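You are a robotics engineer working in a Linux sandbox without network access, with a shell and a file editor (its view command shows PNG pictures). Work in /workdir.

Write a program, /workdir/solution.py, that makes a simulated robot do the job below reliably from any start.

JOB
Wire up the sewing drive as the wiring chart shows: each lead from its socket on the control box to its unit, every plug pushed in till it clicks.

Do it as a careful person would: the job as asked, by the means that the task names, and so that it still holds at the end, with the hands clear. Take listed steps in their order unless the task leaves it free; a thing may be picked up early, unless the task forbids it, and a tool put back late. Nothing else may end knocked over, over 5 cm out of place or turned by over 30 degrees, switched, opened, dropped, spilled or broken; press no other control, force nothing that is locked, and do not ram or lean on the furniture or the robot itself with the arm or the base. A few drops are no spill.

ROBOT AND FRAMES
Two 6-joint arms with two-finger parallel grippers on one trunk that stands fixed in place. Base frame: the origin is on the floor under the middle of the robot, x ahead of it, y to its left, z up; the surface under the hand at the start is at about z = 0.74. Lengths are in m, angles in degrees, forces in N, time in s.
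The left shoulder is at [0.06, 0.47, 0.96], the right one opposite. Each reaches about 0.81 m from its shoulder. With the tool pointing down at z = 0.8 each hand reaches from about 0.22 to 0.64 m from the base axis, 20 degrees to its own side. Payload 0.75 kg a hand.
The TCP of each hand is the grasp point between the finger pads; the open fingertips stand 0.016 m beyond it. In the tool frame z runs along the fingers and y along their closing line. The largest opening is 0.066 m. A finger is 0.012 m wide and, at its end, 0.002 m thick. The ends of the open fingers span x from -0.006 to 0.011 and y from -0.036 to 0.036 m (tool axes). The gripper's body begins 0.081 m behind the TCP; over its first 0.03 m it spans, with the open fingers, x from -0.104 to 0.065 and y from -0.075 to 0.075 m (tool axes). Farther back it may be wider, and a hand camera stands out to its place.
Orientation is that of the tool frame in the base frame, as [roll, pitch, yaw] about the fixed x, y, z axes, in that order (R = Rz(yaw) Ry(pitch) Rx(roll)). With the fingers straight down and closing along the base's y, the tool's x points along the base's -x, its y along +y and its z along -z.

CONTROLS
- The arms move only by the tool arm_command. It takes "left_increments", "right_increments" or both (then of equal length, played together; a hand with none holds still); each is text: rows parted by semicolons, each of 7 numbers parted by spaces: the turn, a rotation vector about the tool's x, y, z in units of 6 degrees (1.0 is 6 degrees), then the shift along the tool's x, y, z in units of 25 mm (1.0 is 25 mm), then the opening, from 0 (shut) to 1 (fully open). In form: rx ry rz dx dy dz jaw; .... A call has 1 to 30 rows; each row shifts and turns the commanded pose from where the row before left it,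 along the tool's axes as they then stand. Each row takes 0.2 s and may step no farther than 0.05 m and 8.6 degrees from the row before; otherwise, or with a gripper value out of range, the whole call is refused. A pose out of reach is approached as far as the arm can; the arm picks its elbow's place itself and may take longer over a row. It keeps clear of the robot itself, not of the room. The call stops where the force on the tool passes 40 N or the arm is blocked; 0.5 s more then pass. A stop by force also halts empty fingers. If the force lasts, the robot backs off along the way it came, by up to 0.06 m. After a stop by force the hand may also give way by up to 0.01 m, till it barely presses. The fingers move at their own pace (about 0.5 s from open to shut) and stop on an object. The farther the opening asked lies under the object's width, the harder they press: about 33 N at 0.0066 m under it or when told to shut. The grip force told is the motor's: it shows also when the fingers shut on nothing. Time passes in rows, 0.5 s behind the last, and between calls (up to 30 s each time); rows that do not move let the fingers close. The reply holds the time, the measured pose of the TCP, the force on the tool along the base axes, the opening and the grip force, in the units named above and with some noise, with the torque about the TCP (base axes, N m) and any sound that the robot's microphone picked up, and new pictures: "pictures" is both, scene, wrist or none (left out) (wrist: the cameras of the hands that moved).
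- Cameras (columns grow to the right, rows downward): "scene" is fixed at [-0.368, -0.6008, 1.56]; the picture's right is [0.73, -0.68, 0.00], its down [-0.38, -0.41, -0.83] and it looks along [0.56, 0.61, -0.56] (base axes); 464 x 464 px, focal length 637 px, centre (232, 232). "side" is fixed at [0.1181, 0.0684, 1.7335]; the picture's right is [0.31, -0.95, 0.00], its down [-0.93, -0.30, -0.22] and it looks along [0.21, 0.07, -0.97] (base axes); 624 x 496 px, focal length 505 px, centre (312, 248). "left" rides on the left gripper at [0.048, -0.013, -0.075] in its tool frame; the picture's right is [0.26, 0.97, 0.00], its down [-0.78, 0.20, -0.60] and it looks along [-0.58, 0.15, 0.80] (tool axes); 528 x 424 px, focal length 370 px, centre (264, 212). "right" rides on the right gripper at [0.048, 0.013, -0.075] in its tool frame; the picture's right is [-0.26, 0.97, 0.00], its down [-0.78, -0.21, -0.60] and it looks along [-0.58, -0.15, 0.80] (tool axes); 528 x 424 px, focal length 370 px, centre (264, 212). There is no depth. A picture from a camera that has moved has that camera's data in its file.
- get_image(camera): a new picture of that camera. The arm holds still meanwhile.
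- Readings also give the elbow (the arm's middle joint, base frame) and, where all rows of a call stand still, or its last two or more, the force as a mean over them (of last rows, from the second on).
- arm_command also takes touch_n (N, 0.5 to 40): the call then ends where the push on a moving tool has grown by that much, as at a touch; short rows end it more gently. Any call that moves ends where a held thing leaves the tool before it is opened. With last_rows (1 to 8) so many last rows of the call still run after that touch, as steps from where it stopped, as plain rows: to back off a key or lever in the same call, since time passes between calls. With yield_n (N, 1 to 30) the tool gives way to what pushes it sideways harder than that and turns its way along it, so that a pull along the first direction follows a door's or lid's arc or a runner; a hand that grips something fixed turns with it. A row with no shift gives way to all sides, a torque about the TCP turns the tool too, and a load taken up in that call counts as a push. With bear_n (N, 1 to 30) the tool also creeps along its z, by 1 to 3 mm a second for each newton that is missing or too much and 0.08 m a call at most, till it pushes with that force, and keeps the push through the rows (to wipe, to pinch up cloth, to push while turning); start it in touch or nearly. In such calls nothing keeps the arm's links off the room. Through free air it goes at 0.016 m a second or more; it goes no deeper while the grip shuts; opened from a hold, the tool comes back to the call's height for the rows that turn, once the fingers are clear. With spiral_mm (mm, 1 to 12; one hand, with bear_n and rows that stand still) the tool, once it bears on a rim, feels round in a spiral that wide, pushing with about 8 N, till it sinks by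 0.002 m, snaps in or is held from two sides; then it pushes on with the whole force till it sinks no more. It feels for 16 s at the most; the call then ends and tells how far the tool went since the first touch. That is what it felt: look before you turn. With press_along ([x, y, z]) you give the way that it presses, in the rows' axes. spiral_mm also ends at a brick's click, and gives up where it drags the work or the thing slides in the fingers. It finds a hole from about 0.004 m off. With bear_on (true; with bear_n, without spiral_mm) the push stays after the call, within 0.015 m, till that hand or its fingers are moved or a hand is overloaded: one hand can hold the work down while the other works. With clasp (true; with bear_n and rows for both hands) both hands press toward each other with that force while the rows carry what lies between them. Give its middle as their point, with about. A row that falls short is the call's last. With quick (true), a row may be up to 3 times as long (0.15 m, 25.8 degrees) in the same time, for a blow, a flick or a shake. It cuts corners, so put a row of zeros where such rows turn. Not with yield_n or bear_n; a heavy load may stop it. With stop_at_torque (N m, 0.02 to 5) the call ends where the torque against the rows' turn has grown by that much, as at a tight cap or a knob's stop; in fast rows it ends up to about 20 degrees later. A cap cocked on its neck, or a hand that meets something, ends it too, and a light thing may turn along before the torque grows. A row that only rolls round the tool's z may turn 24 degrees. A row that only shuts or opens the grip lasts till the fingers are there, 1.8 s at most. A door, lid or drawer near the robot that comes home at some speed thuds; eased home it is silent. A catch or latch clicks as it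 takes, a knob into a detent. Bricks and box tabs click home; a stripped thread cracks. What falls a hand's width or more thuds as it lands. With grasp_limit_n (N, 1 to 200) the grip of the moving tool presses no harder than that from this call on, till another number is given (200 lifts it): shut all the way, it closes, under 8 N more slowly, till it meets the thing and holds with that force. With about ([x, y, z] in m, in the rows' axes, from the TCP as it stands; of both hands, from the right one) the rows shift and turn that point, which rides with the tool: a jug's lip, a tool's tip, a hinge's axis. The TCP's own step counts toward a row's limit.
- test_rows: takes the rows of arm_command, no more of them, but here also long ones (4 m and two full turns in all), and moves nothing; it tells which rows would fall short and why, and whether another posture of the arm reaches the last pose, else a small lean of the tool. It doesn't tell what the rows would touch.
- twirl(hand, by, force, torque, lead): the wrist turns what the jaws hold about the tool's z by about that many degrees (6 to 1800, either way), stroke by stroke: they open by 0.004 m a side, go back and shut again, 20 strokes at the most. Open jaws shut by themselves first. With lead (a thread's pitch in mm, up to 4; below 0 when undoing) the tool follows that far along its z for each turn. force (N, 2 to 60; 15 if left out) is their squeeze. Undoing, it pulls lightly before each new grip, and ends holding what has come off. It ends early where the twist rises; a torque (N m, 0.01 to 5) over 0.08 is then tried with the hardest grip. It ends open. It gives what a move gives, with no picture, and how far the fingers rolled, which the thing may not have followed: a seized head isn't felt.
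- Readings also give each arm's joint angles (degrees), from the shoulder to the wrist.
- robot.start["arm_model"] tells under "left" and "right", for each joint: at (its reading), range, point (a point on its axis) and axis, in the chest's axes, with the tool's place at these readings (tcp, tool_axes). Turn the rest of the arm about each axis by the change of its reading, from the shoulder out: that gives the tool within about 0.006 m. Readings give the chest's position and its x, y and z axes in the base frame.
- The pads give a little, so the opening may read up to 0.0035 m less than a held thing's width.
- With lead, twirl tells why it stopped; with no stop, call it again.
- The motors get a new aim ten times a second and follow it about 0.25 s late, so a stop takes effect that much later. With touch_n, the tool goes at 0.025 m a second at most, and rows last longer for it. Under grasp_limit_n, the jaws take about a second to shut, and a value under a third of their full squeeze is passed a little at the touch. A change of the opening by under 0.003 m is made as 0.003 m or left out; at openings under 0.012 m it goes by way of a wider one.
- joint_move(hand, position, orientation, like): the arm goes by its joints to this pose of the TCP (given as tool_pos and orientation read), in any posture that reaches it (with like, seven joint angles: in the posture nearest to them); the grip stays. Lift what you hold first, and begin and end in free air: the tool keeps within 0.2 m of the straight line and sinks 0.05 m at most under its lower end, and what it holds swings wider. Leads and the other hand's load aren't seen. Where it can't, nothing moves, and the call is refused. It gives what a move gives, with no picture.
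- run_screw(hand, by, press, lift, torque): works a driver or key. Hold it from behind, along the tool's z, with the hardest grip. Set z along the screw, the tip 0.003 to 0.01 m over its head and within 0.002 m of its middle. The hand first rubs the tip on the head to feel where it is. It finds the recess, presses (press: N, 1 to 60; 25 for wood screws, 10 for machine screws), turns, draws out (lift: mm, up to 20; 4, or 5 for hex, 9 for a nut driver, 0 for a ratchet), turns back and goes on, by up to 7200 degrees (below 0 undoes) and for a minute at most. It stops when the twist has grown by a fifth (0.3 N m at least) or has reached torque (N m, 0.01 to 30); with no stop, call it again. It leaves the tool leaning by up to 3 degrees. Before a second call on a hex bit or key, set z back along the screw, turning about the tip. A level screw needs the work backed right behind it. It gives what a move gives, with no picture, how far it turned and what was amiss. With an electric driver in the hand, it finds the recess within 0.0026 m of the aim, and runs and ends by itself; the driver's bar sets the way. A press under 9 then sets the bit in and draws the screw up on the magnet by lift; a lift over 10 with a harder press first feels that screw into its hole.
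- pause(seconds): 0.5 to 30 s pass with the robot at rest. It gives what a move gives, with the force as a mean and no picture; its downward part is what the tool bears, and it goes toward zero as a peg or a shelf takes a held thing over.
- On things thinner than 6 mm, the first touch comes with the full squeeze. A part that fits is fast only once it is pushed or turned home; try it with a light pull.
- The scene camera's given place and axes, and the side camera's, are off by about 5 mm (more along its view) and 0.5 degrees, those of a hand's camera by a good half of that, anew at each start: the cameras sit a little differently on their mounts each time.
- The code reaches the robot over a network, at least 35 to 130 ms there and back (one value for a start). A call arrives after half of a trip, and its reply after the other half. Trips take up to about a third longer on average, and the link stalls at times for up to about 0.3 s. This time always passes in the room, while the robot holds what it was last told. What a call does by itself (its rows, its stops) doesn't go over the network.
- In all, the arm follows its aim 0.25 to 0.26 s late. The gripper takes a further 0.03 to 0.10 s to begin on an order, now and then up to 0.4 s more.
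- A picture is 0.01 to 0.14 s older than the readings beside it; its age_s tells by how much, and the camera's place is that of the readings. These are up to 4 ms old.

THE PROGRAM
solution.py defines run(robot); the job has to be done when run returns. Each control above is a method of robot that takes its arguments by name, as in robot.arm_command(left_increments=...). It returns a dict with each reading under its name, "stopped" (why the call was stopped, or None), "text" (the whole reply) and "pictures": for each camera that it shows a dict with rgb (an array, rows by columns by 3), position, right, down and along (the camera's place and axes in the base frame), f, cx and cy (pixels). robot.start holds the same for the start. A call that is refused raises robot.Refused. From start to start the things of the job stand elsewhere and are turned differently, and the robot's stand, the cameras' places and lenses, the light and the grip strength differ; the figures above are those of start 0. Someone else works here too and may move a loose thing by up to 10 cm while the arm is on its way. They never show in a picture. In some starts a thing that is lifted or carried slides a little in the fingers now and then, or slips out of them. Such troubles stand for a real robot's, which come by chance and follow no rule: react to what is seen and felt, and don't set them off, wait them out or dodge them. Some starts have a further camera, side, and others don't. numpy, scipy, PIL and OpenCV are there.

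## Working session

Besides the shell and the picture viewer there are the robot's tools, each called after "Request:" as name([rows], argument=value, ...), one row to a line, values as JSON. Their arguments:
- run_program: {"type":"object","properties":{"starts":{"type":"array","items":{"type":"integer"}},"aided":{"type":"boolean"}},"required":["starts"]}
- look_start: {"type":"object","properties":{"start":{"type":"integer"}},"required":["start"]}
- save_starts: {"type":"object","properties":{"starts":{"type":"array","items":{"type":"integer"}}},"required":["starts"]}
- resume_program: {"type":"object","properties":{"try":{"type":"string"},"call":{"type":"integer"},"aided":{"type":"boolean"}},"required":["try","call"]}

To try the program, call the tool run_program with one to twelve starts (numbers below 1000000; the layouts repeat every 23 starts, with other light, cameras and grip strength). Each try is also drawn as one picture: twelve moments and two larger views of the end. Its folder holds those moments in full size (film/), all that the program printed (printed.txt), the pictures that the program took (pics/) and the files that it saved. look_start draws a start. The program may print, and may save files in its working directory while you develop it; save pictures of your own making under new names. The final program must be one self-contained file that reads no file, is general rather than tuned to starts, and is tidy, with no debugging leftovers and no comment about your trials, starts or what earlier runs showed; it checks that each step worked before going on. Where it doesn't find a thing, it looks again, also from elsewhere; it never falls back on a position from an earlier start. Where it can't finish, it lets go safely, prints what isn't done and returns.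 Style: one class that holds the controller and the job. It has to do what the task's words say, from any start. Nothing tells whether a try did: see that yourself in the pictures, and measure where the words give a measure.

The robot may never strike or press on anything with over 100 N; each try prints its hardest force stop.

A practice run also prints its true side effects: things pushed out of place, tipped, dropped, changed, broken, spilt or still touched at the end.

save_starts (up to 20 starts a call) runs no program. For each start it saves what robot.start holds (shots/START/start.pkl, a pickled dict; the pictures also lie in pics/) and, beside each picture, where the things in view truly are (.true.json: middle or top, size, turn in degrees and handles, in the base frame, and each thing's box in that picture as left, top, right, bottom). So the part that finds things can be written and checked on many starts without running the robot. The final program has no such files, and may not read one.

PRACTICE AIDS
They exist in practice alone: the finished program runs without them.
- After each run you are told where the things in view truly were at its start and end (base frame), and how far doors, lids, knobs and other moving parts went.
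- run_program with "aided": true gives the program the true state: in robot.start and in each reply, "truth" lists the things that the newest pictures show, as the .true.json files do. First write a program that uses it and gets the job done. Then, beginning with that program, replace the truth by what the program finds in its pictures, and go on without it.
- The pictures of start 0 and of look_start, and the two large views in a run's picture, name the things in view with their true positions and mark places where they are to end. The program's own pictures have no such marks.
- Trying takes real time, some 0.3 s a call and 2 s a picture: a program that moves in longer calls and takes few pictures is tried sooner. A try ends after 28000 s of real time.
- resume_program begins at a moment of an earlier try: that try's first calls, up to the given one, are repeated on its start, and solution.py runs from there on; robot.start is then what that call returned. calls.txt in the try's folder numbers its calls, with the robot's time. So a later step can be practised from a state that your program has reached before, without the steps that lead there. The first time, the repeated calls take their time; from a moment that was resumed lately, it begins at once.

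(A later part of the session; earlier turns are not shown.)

View /workdir/v/a.png

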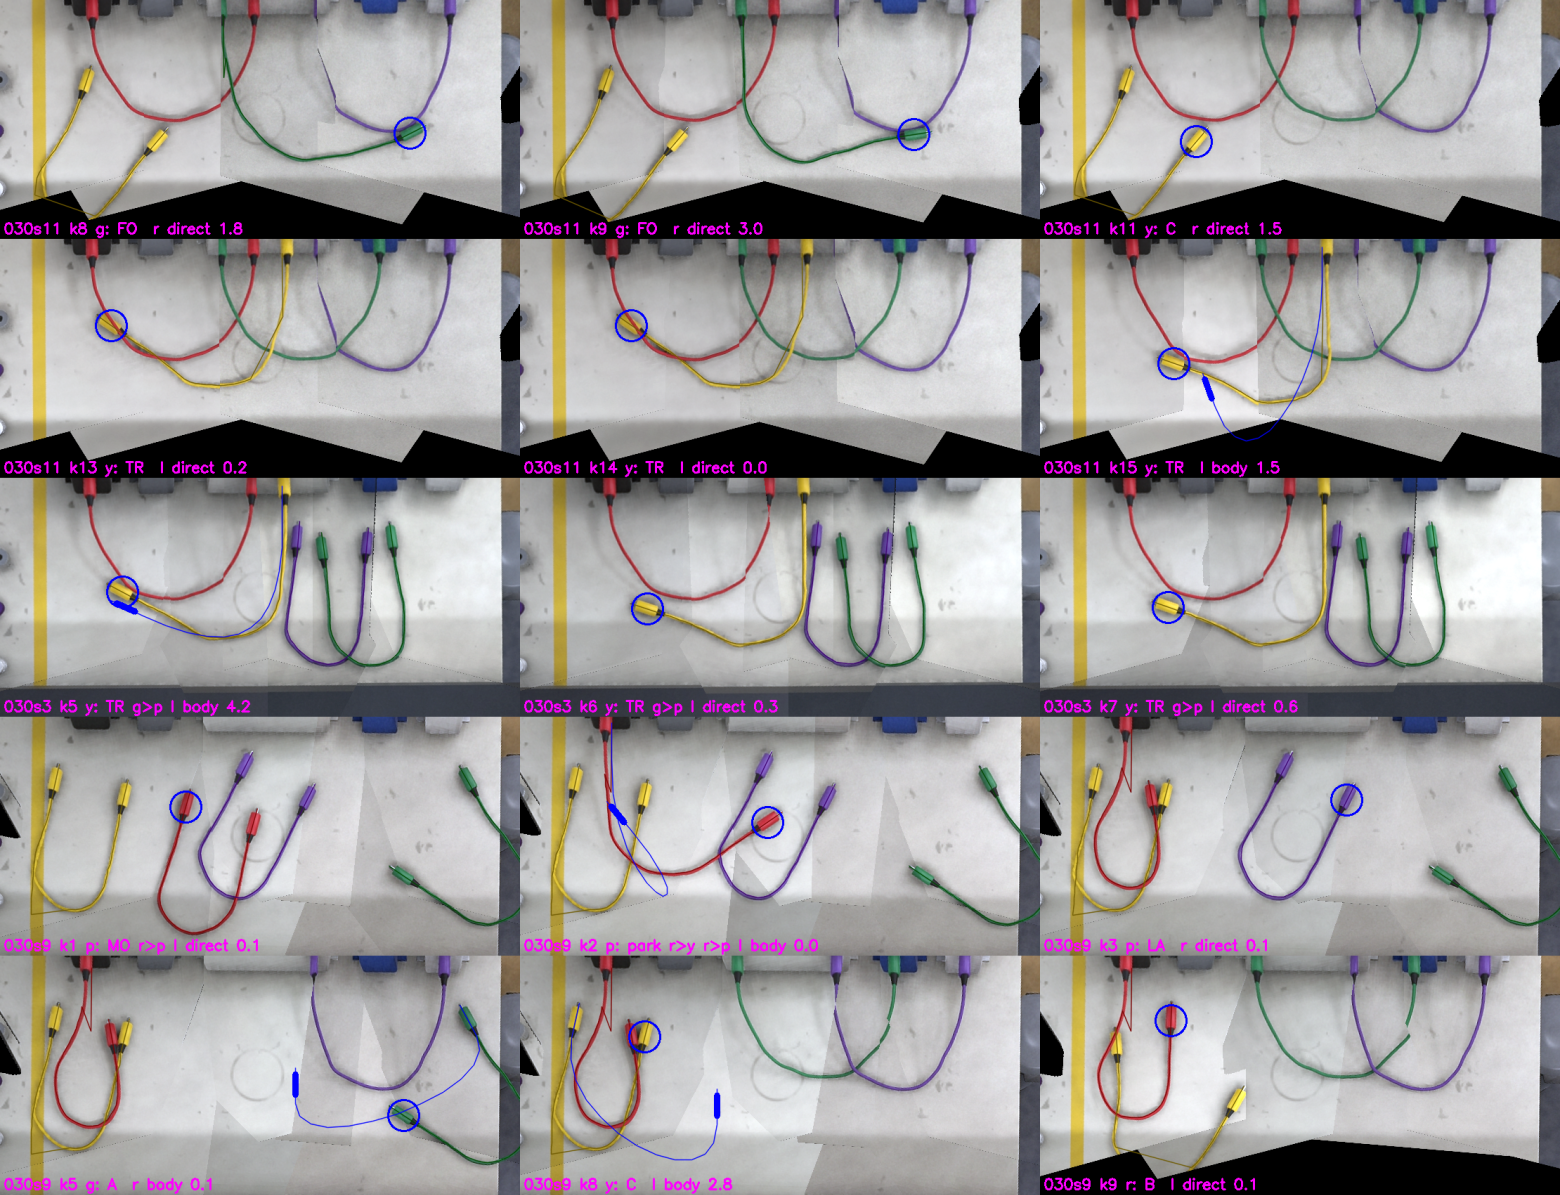

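```bash
cd /workdir; ls; ls dev; wc -l dev/sew.py; cat solution.py
```

```text
dev
pics
runs
shots
solution.py
start0
v
__pycache__
base.py
crop.py
ctl.py
e1.py
ed.py
ex.py
ex2.py
fing.py
fitm.py
fshape.py
harness.py
lay.py
lg.sh
mont.py
plan.py
plot.py
rect.py
sew.py
sew_v1.py
sew_v2.py
sew_v3.py
sew_v4.py
sew_v5.py
sew_v6.py
sfm.py
show.py
show2.py
stiff.py
stub.py
sumry.py
t.py
t2.py
t3.py
top.py
top2.py
tr.py
tsock.py
1598 dev/sew.py
import sys,os
sys.path.insert(0,'/workdir/dev')
from harness import *
def run(robot):
    j=Dev(robot)
    try: j.run(); j.log('END')
    except GiveUp: print('GAVE UP')
    finally: j.save()
```

```bash
cd /workdir/dev; sed -n 1,520p sew.py
```

```text
"""Wire up the sewing drive: four leads, each from its socket on the control box to its unit."""
from itertools import combinations, permutations, product
from types import SimpleNamespace

import cv2
import numpy as np
from scipy.ndimage import maximum_filter
from scipy.optimize import least_squares
from scipy.spatial import cKDTree
from scipy.spatial.transform import Rotation

# Lengths are in m; constants and tool attitudes are in degrees, joint angles in radians.
SIDE = {"left": 1.0, "right": -1.0}
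TABLE = 0.74
UP = np.array([0.0, 0.0, 1.0])

# The arm, from the waist to the wrist's roll: its safe range, the dead band that friction leaves
# round each joint's aim, and the sag of that band's middle.
JOINT_RANGE = np.radians([[-120, -60, 28, -120, 16, -168], [120, 67, 150, 120, 115, 168]])
PLAY = np.radians([0.55, 1.45, 0.9, 0.4, 0.4, 0.6])
SAG = np.radians([0.0, 0.5, 0.0, 0.0, 0.15, 0.0])
# The joints' stiffness (N m per rad), and how far the waist may lag before the arm counts as blocked.
STIFFNESS = np.array([70.0, 250.0, 210.0, 40.0, 120.0, 15.0])
WAIST_LAG = np.radians(7.2)
# Likely size of an arm's errors: joint offsets (rad), then its camera's turn (rad) and shift.
ERROR_SIZE = np.r_[np.radians([1, 1, 1, 3, 1.5, 2.5, 0.25, 0.25, 0.25]), 0.003, 0.003, 0.003]
JAW_SPAN, RELEASE_WIDTH, GRIP_WIDTH = 0.066, 0.024, 0.0135
TIP_Z = 0.016
# A finger's rear, front, inner and outer face: where each is at the tip, and how it slopes behind it.
FINGER = np.array([[0.0096, 0.202], [-0.0002, -0.351], [0.0, 0.096], [0.002, 0.436]])

# The gripper behind the fingers, as boxes in the tool's frame: rail, hand camera, front housing, wrist.
GRIPPER = (((-0.03, 0.018), (-0.075, 0.075), (-0.10, -0.072)), ((0.035, 0.065), (-0.03, 0.03), (-0.095, -0.07)),
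           ((-0.12, -0.06), (-0.03, 0.03), (-0.14, -0.095)), ((-0.04, 0.03), (-0.03, 0.03), (-0.23, -0.13)))

# The robot's own deck, as a box in the base frame.
DECK = ([-0.3, -0.7, 0.0], [0.175, 0.7, 0.85])

# The wiring chart, and each lead's hue (degrees) and saturation.
WIRING = {"green": ("A", "FOOT LIFT"), "red": ("B", "MOTOR"), "yellow": ("C", "TREADLE"), "purple": ("D", "LAMP")}
HUES = {"green": (148, 0.45), "red": (-3, 0.68), "yellow": (50, 0.67), "purple": (262, 0.46)}

# The drive: each socket's place along the row (to the left of the box's middle), and how bright
# its housing is beside its metal ring.
SOCKET_Z = TABLE + 0.042
SOCKETS = {"A": (0.063, 1.3), "B": (0.021, 1.3), "C": (-0.021, 1.3), "D": (-0.063, 1.3),
           "MOTOR": (0.25, 0.0), "TREADLE": (0.16, 0.5), "FOOT LIFT": (-0.16, 0.2), "LAMP": (-0.25, 1.3)}
# What stands on the table, as boxes in the row's frame (into the faces, to the left, top): the control
# box, the chart, the neighbouring workplace, and each unit's housing, knob and feet.
FIXTURES = [(0.0, 0.10, -0.088, 0.088, 0.85), (0.085, 0.5, -0.5, 0.5, 0.87), (0.12, 0.5, -0.5, 0.9, 1.02), (-0.5, 0.5, 0.36, 0.9, 0.80)] + [
    (near, 0.06, along - half, along + half, top) for along in (-0.25, -0.16, 0.16, 0.25)
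    for near, half, top in ((0.0, 0.025, 0.812), (0.01, 0.02, 0.875), (0.01, 0.04, 0.75))]

# A plug: the radius of its coloured body and of its black relief along its axis, from its middle.
BODY = ((-0.0132, 0.0062), (-0.0114, 0.0074), (0.0163, 0.00726), (0.017, 0.006))
RELIEF = ((-0.0251, 0.003), (-0.0132, 0.0049))
PIN_TIP, PIN_LENGTH, PLUG_RADIUS = 0.026, 0.009, 0.0075
PLUG_Z = TABLE + PLUG_RADIUS
CORD_Z, CORD_LENGTH = TABLE + 0.0025, 0.33
# A wired lead's cord makes an arch: how far in front of the faces it begins, and its depth plus half its width.
ARCH_FOOT, ARCH_SIZE = 0.042, 0.23
HOVER = 0.055

# The top view of the table: 1 mm cells, x down the rows and y along the columns.
MAP_CORNER, MAP_SHAPE = np.array([0.15, -0.55, PLUG_Z]), (450, 1100)


def unit(vectors):
    return vectors / np.linalg.norm(vectors, axis=-1, keepdims=True)


def turn(vector):
    return Rotation.from_rotvec(vector).as_matrix()


def turn_of(matrix):
    return Rotation.from_matrix(matrix).as_rotvec()


def attitude(yaw=0.0, lean=0.0, roll=0.0):
    """Tool axes with the fingers down, leant forward, rolled to the left and turned to a heading."""
    angles = np.stack(np.broadcast_arrays(180.0 - np.asarray(lean), roll, yaw), axis=-1)
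    return Rotation.from_euler("yxz", angles, degrees=True).as_matrix()


def heading_vector(yaw):
    return np.stack(np.broadcast_arrays(np.cos(np.radians(yaw)), np.sin(np.radians(yaw)), 0.0), axis=-1)


def heading_of(vector):
    return np.degrees(np.arctan2(vector[..., 1], vector[..., 0]))


def options(*ranges):
    """All combinations of the values, as one array for each range."""
    return np.array(list(product(*ranges)), float).T


def turned(axes, points):
    """Each point turned by its axes."""
    return (axes @ points[..., None])[..., 0]


def box_gap(points, low, high):
    return np.linalg.norm(points - np.clip(points, low, high), axis=-1)


def cheapest(choices):
    return min(choices, key=lambda choice: choice.cost)


def socket_pattern(housing, pitch, blur):
    """What a socket looks like from the front: a dark hole in a metal ring in its housing."""
    half = int(0.0061 / pitch)
    fine = (np.arange(5 * (2 * half + 1)) - 5 * half - 2) * pitch / 5
    radius = np.hypot(*np.meshgrid(fine, fine))
    levels = np.select([radius < 0.0031, radius < 0.0039], [0.0, 1.0], housing).astype(np.float32)
    levels = cv2.GaussianBlur(levels, (0, 0), min(blur, 0.0005) * 5 / pitch)
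    return cv2.resize(levels, (2 * half + 1,) * 2, interpolation=cv2.INTER_AREA)


def peak_of(score):
    """Column and row of a map's highest value, to a fraction of a cell."""
    row, column = np.array(np.unravel_index(score[1:-1, 1:-1].argmax(), np.array(score.shape) - 2)) + 1
    triples = score[row, column - 1:column + 2], score[row - 1:row + 2, column]
    return np.array([column, row]) + [np.clip((a - c) / min(2 * (a - 2 * b + c), -1e-9), -1, 1) for a, b, c in triples]


def finger_faces(width, back):
    """Where a finger's rear, front, inner and outer faces are so far behind its tip."""
    rear, front, inner, outer = (tip + slope * back for tip, slope in FINGER)
    return rear, front, inner + width / 2, outer + width / 2


def finger_corners(width, back):
    """Both fingers' corners (inner rear, inner front, outer front, outer rear) so far behind the tips."""
    rear, front, inner, outer = finger_faces(width, back)
    finger = np.c_[[rear, front, front, rear], [inner, inner, outer, outer], np.full(4, TIP_Z - back)]
    return np.array([finger, finger * [1, -1, 1]])


def gripper_points(width):
    """Points all over the gripper, in the tool's frame."""
    corners = np.array([finger_corners(width, back) for back in np.arange(0.0, 0.073, 0.008)])
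    fingers = np.linspace(corners[:, :, ::2], corners[:, :, 1::2], 4).reshape(-1, 3)
    return np.vstack([fingers] + [options(np.linspace(*x, 3), np.linspace(*y, 5), z).T for x, y, z in GRIPPER])


def intrusion(points, tcp, axes, width):
    """For each pose, how much of these points lies in or between the fingers; about 3 for a cord under their tips."""
    x, y, z = np.moveaxis((points - tcp[:, None]) @ axes, -1, 0)
    rear, front, _, outer = finger_faces(width[:, None], TIP_Z - z)
    inside = np.minimum.reduce([rear - x, x - front, outer - np.abs(y), 3 * (TIP_Z - z)])
    return np.maximum(inside + 0.001, 0).sum(axis=1) / 0.08


def plug_points(plug, shape):
    """Rings of points on a part of a plug."""
    side = unit(np.cross(plug.axis, UP))
    angles = np.linspace(0, 2 * np.pi, 32, endpoint=False)[:, None]
    ring = np.cos(angles) * side + np.sin(angles) * np.cross(side, plug.axis)
    return np.vstack([plug.centre + along * plug.axis + radius * ring for along, radius in shape])


def cord_end(plug):
    return plug.centre + RELIEF[0][0] * plug.axis


def course_between(one, other):
    """The line from pin to pin that a stiff cord takes between two plugs; the first may be many."""
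    share = np.linspace(0, 1, 13)[:, None]
    weights = (1 - share)**3, 3 * share * (1 - share)**2, 3 * share**2 * (1 - share), share**3
    start, end, axis = cord_end(one)[..., None, :], cord_end(other), one.axis[..., None, :]
    swing = np.full(start.shape[:-1] + (1,), 0.15)
    for step in 0.07 / 2**np.arange(5):
        knots = start, start - swing * axis, end - swing * other.axis, end
        cord = sum(weight * knot for weight, knot in zip(weights, knots))
        length = np.linalg.norm(np.diff(cord, axis=-2), axis=-1).sum(axis=-1)
        swing = swing + step * np.sign(CORD_LENGTH - length)[..., None, None]
    tips = one.centre[..., None, :] + PIN_TIP * axis, np.broadcast_to(other.centre + PIN_TIP * other.axis, start.shape)
    return np.concatenate([tips[0], cord, tips[1]], axis=-2)


def crossings(lines, other):
    """How often each piece of these lines crosses another line, seen from above."""
    one, other = lines[..., :2] @ [[1], [1j]], other[:, :2] @ [1, 1j]
    beside_one = (np.conj(np.diff(one, axis=-2)) * (other - one[..., :-1, :])).imag > 0
    beside_other = (np.conj(np.diff(other)) * (one - other[:-1])).imag > 0
    return (np.diff(beside_one, axis=-1) & np.diff(beside_other, axis=-2)).sum(axis=-1)


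def holding(axis, yaw, roll):
    """Tool axes that give a direction in the tool's frame this heading, level, with the hand rolled about it."""
    up = unit(axis[2] * axis - UP)
    angles = np.stack(np.broadcast_arrays(roll, yaw), axis=-1)
    return Rotation.from_euler("xz", angles, degrees=True).as_matrix() @ np.array([axis, np.cross(up, axis), up])


def map_pixels(points):
    return (points - MAP_CORNER)[..., 1::-1] * 1000 + 0.5


def fill_hull(mask, pixels, value):
    cv2.fillConvexPoly(mask, cv2.convexHull(np.clip(pixels, -1e4, 1e4).astype(np.int32)), value)


def widened(mask, margin):
    return cv2.dilate(mask.astype(np.uint8), np.ones((2 * margin + 1,) * 2, np.uint8))


def sample(image, pixels):
    """Image values at pixel positions (an array of rows of them); zero outside."""
    at = (pixels - 0.5).astype(np.float32)
    return cv2.remap(image, at[..., 0], at[..., 1], cv2.INTER_LINEAR)


def find_edges(inside, pixels, normals, reach):
    """Where the map `inside` falls off most steeply along each outward normal, and by how much."""
    steps = np.arange(-reach - 1, reach + 1.1, 0.5)
    profile = sample(inside, pixels[:, None] + steps[:, None] * normals[:, None])
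    drop = profile[:, :-4] - profile[:, 4:]
    best = np.clip(drop.argmax(axis=1), 1, drop.shape[1] - 2)
    before, peak, after = (drop[np.arange(len(best)), best + k] for k in (-1, 0, 1))
    fraction = np.clip((before - after) / np.minimum(2 * (before - 2 * peak + after), -1e-6), -1, 1)
    return pixels + (steps[best + 2] + 0.5 * fraction)[:, None] * normals, peak


class Job:
    def __init__(self, robot):
        self.robot = robot
        self.now = robot.start
        self.arms = {}
        for hand in SIDE:
            self.set_up_arm(hand)
        self.survey_views = []
        self.matches = []
        self.sightings = []
        self.sockets = {name: SimpleNamespace(name=name, along=along, housing=housing, wired=False,
                                              setbacks=0, misses=0, moves=0)
                        for name, (along, housing) in SOCKETS.items()}
        self.row = np.zeros(3)
        self.plugs = []
        self.views = []
        self.courses = {}
        self.pinned_by = {}
        self.lead_in_work = None
        self.clearings = dict.fromkeys(WIRING, 0)
        self.dice = np.random.default_rng(0)
        self.clicks = 0

    # ---- Kinematics ----

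    def set_up_arm(self, hand):
        model = self.now["arm_model"][hand]
        points = np.array(model["point"])
        upper = points[3] - points[1]
        self.arms[hand] = arm = SimpleNamespace(
            shoulder=points[1] + self.now["chest position"],
            upper=np.linalg.norm(upper),
            crook=np.arctan2(np.hypot(*upper[:2]), upper[2]) - np.radians(model["at"][1]),
            fore=np.linalg.norm(points[5] - points[3]),
            hand=np.linalg.norm(model["tcp"] - points[5]),
            error=np.zeros(12), sag=SAG.copy(), play=PLAY.copy(), jaw=1.0, finger_edges=None, white=None, held=None)
        arm.aim = self.read_joints(hand)
        tcp, axes = self.forward(hand, arm.aim)
        picture = self.now["pictures"][hand]
        arm.eye = (picture["position"] - tcp) @ axes
        arm.eye_axes = axes.T @ self.picture_axes(picture)
        arm.f, arm.centre = picture["f"], np.array([picture["cx"], picture["cy"]])

    def forward(self, hand, joints):
        """The TCP and the tool's axes at these joint angles (one set or many)."""
        arm = self.arms[hand]
        waist, shoulder, elbow = np.moveaxis(joints[..., :3], -1, 0)
        upper = Rotation.from_euler("ZY", np.stack([waist, shoulder + arm.crook], axis=-1))
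        fore = Rotation.from_euler("ZY", np.stack([waist, shoulder + elbow], axis=-1))
        axes = (fore * Rotation.from_euler("ZYZ", joints[..., 3:])).as_matrix()
        return arm.shoulder + upper.apply(UP * arm.upper) + fore.apply(UP * arm.fore) + axes[..., 2] * arm.hand, axes

    def inverse(self, hand, tcp, axes):
        """Joint angles for these poses; a pose too far away gets a straight elbow."""
        arm = self.arms[hand]
        wrist = tcp - axes[..., 2] * arm.hand - arm.shoulder
        x, y, z = np.moveaxis(wrist, -1, 0)
        span = np.linalg.norm(wrist, axis=-1)
        bend = np.arccos(np.clip((span**2 - arm.upper**2 - arm.fore**2) / (2 * arm.upper * arm.fore), -1, 1))
        rise = np.arctan2(np.hypot(x, y), z) - np.arctan2(arm.fore * np.sin(bend), arm.upper + arm.fore * np.cos(bend))
        waist = np.arctan2(y, x)
        fore = Rotation.from_euler("ZY", np.stack([waist, rise + bend], axis=-1))
        wrist_angles = (fore.inv() * Rotation.from_matrix(axes)).as_euler("ZYZ")
        return np.concatenate([np.stack([waist, rise - arm.crook, bend + arm.crook], axis=-1), wrist_angles], axis=-1)

    @staticmethod
    def joint_room(joints):
        """How far (degrees) the nearest joint is from the end of its safe range."""
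        return np.degrees(np.minimum(joints - JOINT_RANGE[0], JOINT_RANGE[1] - joints).min(axis=-1))

    def read_joints(self, hand):
        axes = Rotation.from_euler("xyz", self.now[hand + "_orientation"], degrees=True).as_matrix()
        return self.inverse(hand, np.array(self.now[hand + "_tool_pos"]), axes)

    def joints(self, hand):
        """The true joint angles: the motors' readings plus the calibrated offsets."""
        return self.read_joints(hand) + self.arms[hand].error[:6]

    def pose(self, hand):
        return self.forward(hand, self.joints(hand))

    def place_of(self, hand, point):
        """Where a point that rides with the tool is."""
        tcp, axes = self.pose(hand)
        return tcp + axes @ point

    def jacobian(self, hand, point):
        """How a point that rides with the tool moves with each joint."""
        tcp, axes = self.forward(hand, self.joints(hand) + np.vstack([np.zeros(6), 1e-4 * np.eye(6)]))
        places = tcp + axes @ point
        return (places[1:] - places[0]).T / 1e-4

    # ---- Motion ----

    def send(self, hand, aims):
        """Play a list of joint aims; false if the arm stopped or fell short."""
        arm = self.arms[hand]
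        aims = np.vstack([self.joint_path(hand, start, goal, 0.045, 8.0) for start, goal in zip([arm.aim, *aims], aims)])
        for first in range(0, len(aims), 30):
            part = np.array([arm.aim, *aims[first:first + 30]])
            tcp, axes = self.forward(hand, part)
            back = axes[:-1].transpose(0, 2, 1)
            turns = np.degrees(turn_of(back @ axes[1:])) / 6.0
            shifts = turned(back, np.diff(tcp, axis=0)) / 0.025
            rows = "; ".join(" ".join(f"{v:.5f}" for v in (*a, *b, arm.jaw)) for a, b in zip(turns, shifts))
            self.now = self.robot.arm_command(**{hand + "_increments": rows})
            self.clicks += "snap" in self.now["text"] or "click" in self.now["text"]
            if self.now["stopped"] or "out of reach" in self.now["text"]:
                arm.aim, arm.sag = self.read_joints(hand), SAG.copy()
                return False
            arm.aim = part[-1]
        return True

    def follow(self, hand, path):
        """Go along a path of true joint angles, aiming ahead by each joint's dead band."""
        arm = self.arms[hand]
        aim, passed, way, aims = arm.aim, self.joints(hand), np.zeros(6), []
        for joints in path:
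            moving = np.abs(joints - passed) > np.radians([0.025, 0.025, 0.04, 0.15, 0.15, 0.2])
            way = np.where(moving, np.sign(joints - passed), way)
            passed = np.where(moving, joints, passed)
            aim = np.where(moving, joints - arm.error[:6] - arm.sag + way * arm.play / 2, aim)
            aims.append(aim)
        if not self.send(hand, aims):
            return False
        arm.sag = np.where(way != 0, self.read_joints(hand) - arm.aim + way * arm.play / 2, arm.sag)
        return True

    def strain(self, hand):
        """How far something has held the tool back since the arm last hung free."""
        return np.linalg.norm(self.jacobian(hand, np.zeros(3)) @ (self.arms[hand].sag - SAG))

    def hang_free(self, hand):
        """With nothing touching the tool, what is left of the joints' lag is a drift of the commanded pose."""
        arm = self.arms[hand]
        arm.aim, arm.sag = arm.aim + arm.sag - SAG, SAG.copy()

    def relax(self, hand):
        """Stop pushing or pulling, and stay in place."""
        self.arms[hand].sag = SAG.copy()
        self.send(hand, self.joint_path(hand, self.arms[hand].aim, self.read_joints(hand) - SAG, 0.015))

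    def lead(self, hand, path):
        """Go along a path; with a plug in the hand bit by bit, giving up if its cord catches."""
        for part in np.array_split(path, (len(path) + 1) // 2 if self.arms[hand].held else 1):
            if not self.follow(hand, part):
                return False
            if self.arms[hand].held and self.strain(hand) > 0.016:
                self.relax(hand)
                return False
        self.hang_free(hand)
        return True

    def measure_play(self, hand):
        """Rock all joints to and fro to learn their dead bands."""
        arm, lags = self.arms[hand], []
        middle = self.read_joints(hand)
        for way in (1, -1, 1, -1):
            if not self.send(hand, np.linspace(arm.aim, middle + way * np.radians(2.0), 4)[1:]):
                return
            lags.append(way * (arm.aim - self.read_joints(hand)))
        arm.play = np.clip(np.sum(lags, axis=0) / 2, 0.5 * PLAY, 1.7 * PLAY)
        arm.sag = lags[-1] - arm.play / 2

    def straight_path(self, hand, start, tcp, axes, step):
        """Joint angles along the straight line from a posture to a pose."""
        here, facing = self.forward(hand, start)
        twist = turn_of(facing.T @ axes)
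        count = int(max(np.linalg.norm(tcp - here) / step, np.linalg.norm(twist) / np.radians(6.0))) + 1
        share = np.arange(1, count + 1)[:, None] / count
        return self.inverse(hand, here + share * (tcp - here), facing @ turn(share * twist))

    def joint_path(self, hand, start, goal, step=0.03, degrees=6.0):
        """Joint angles evenly between two postures, close enough together to be rows."""
        tcp, axes = self.forward(hand, np.linspace(start, goal, 11))
        shift = np.linalg.norm(np.diff(tcp, axis=0), axis=1).max()
        twist = np.linalg.norm(turn_of(axes[:-1].transpose(0, 2, 1) @ axes[1:]), axis=1).max()
        return np.linspace(start, goal, int(10 * max(shift / step, twist / np.radians(degrees))) + 2)[1:]

    def move(self, hand, tcp, axes, step=0.012):
        """Go straight to a pose."""
        return self.follow(hand, self.straight_path(hand, self.joints(hand), tcp, axes, step))

    def shift(self, hand, *offsets):
        """Go straight by each of these offsets in turn."""
        tcp, axes = self.pose(hand)
        path = [self.joints(hand)]
        for goal in tcp + np.cumsum(offsets, axis=0):
            path.extend(self.straight_path(hand, path[-1], goal, axes, 0.012))
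        return self.lead(hand, path[1:])

    def steer(self, hand, point, goal):
        """One fine step that brings a point that rides with the tool onto its goal, by the three large joints."""
        change = np.linalg.solve(self.jacobian(hand, point)[:, :3], goal - self.place_of(hand, point))
        return self.follow(hand, [self.joints(hand) + np.r_[change, 0, 0, 0]])

    def set_jaw(self, hand, width):
        """Open or shut the fingers; gives the opening that they come to."""
        self.arms[hand].jaw = min(1.0, width / JAW_SPAN)
        self.send(hand, [self.arms[hand].aim])
        return self.now[hand + "_width"]

    def in_row(self, points):
        """Points in the row's frame: into the faces, to the left and up."""
        return (points - [*self.row[:2], 0]) @ turn(UP * np.radians(self.row[2]))

    def clearance(self, tcp, axes, points):
        """For each pose, the least gap between these points of the tool and the deck or the drive with its plugs."""
        places = tcp[:, None] + points @ axes.transpose(0, 2, 1)
        local = self.in_row(places)
        gaps = [box_gap(places, *DECK)]
        gaps += [box_gap(local, [near, right, 0], [far, left, top]) for near, far, right, left, top in FIXTURES]
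        gaps += [box_gap(local, [-0.037, socket.along, SOCKET_Z], [0, socket.along, SOCKET_Z]) - PLUG_RADIUS
                 for socket in self.sockets.values() if socket.wired]
        return np.min(gaps, axis=(0, 2))

    def travel(self, hand, goal):
        """Go to a posture through free air, by a detour upwards and backwards if the direct way is too tight."""
        start, held = self.joints(hand), self.arms[hand].held
        points = gripper_points(self.now[hand + "_width"])
        if held:
            points = np.vstack([points, plug_points(held, BODY + ((PIN_TIP, 0.003),))[::8]])
        tcp, axes = self.forward(hand, np.array([start, goal]))
        ways = []
        for back, up in ((0, 0), (0.02, 0.01), (0, 0.03), (0.03, 0.04), (0.06, 0.03), (0.02, 0.08), (0.07, 0.08), (0.05, 0.13)):
            stops = [start, *self.inverse(hand, tcp + [-back, 0, up], axes), goal] if up else [start, goal]
            path = np.vstack([self.joint_path(hand, *ends, 0.015 if held else 0.03) for ends in zip(stops, stops[1:])])
            places, facings = self.forward(hand, np.vstack([start, path]))
            gaps = (places[:, None] + points @ facings.transpose(0, 2, 1))[..., 2].min(axis=1) - TABLE - 0.02
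            if self.sightings:
                gaps = np.minimum(gaps, self.clearance(places, facings, points))
            spare = min(gaps.min() - min(0.015, gaps[0] - 0.002, gaps[-1] - 0.002), 0.0)
            ways.append((spare + 0.002 * min(self.joint_room(path).min() + 5, 0.0), path))
            if ways[-1][0] == 0:
                break
        return self.lead(hand, max(ways, key=lambda way: way[0])[1])

    def park(self, hand):
        return self.travel(hand, self.inverse(hand, np.array([0.28, 0.36 * SIDE[hand], 1.02]), attitude()))

    # ---- Cameras ----

    @staticmethod
    def picture_axes(picture):
        return turn(turn_of(np.array([picture["right"], picture["down"], picture["along"]]).T))

    def look(self, hand):
        """A picture by a hand's camera, with the joint readings that go with it."""
        arm = self.arms[hand]
        picture = self.robot.get_image(camera=hand)["pictures"][hand]
        axes = self.picture_axes(picture) @ arm.eye_axes.T
        view = SimpleNamespace(hand=hand, rgb=np.asarray(picture["rgb"]), width=self.now[hand + "_width"],
                               joints=self.inverse(hand, picture["position"] - axes @ arm.eye, axes))
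        self.place_camera(view)
        view.grey, view.free = view.rgb.mean(axis=2, dtype=np.float32), self.free_pixels(view)
        return view

    def face_on(self, view, image, middle, yaw, size, pitch):
        """Part of a picture redrawn as an upright face at this heading looks from straight in front."""
        arm = self.arms[view.hand]
        columns, rows = (2 * int(length / pitch / 2) + 1 for length in size)
        right, down = heading_vector(yaw - 90) * pitch, -UP * pitch
        corner = middle - right * (columns // 2) - down * (rows // 2)
        lens = np.array([[arm.f, 0, arm.centre[0] - 0.5], [0, arm.f, arm.centre[1] - 0.5], [0, 0, 1]])
        warp = lens @ view.axes.T @ np.c_[right, down, corner - view.eye]
        return cv2.warpPerspective(image, warp, (columns, rows), flags=cv2.INTER_LINEAR | cv2.WARP_INVERSE_MAP)

    def mount(self, hand):
        """The camera's true place and axes in the tool's frame."""
        arm = self.arms[hand]
        return arm.eye + arm.error[9:], turn(arm.error[6:9]) @ arm.eye_axes

    def place_camera(self, view):
        view.tcp, view.tool = self.forward(view.hand, view.joints + self.arms[view.hand].error[:6])
        eye, axes = self.mount(view.hand)
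        view.eye, view.axes = view.tcp + view.tool @ eye, view.tool @ axes

    def project(self, view, points):
        arm = self.arms[view.hand]
        local = (points - view.eye) @ view.axes
        return local[..., :2] / np.maximum(local[..., 2:], 1e-4) * arm.f + arm.centre

    def rays(self, view, pixels):
        arm = self.arms[view.hand]
        return unit(np.insert((pixels - arm.centre) / arm.f, 2, 1.0, axis=-1)) @ view.axes.T

    def on_level(self, view, pixels, height):
        """Where the rays through these pixels meet a level plane."""
        rays = self.rays(view, pixels)
        return view.eye + rays * (height - view.eye[2]) / np.minimum(rays[..., 2:], -1e-6)

    def free_pixels(self, view, margin=3):
        """The part of a picture that the camera's own fingers leave open."""
```

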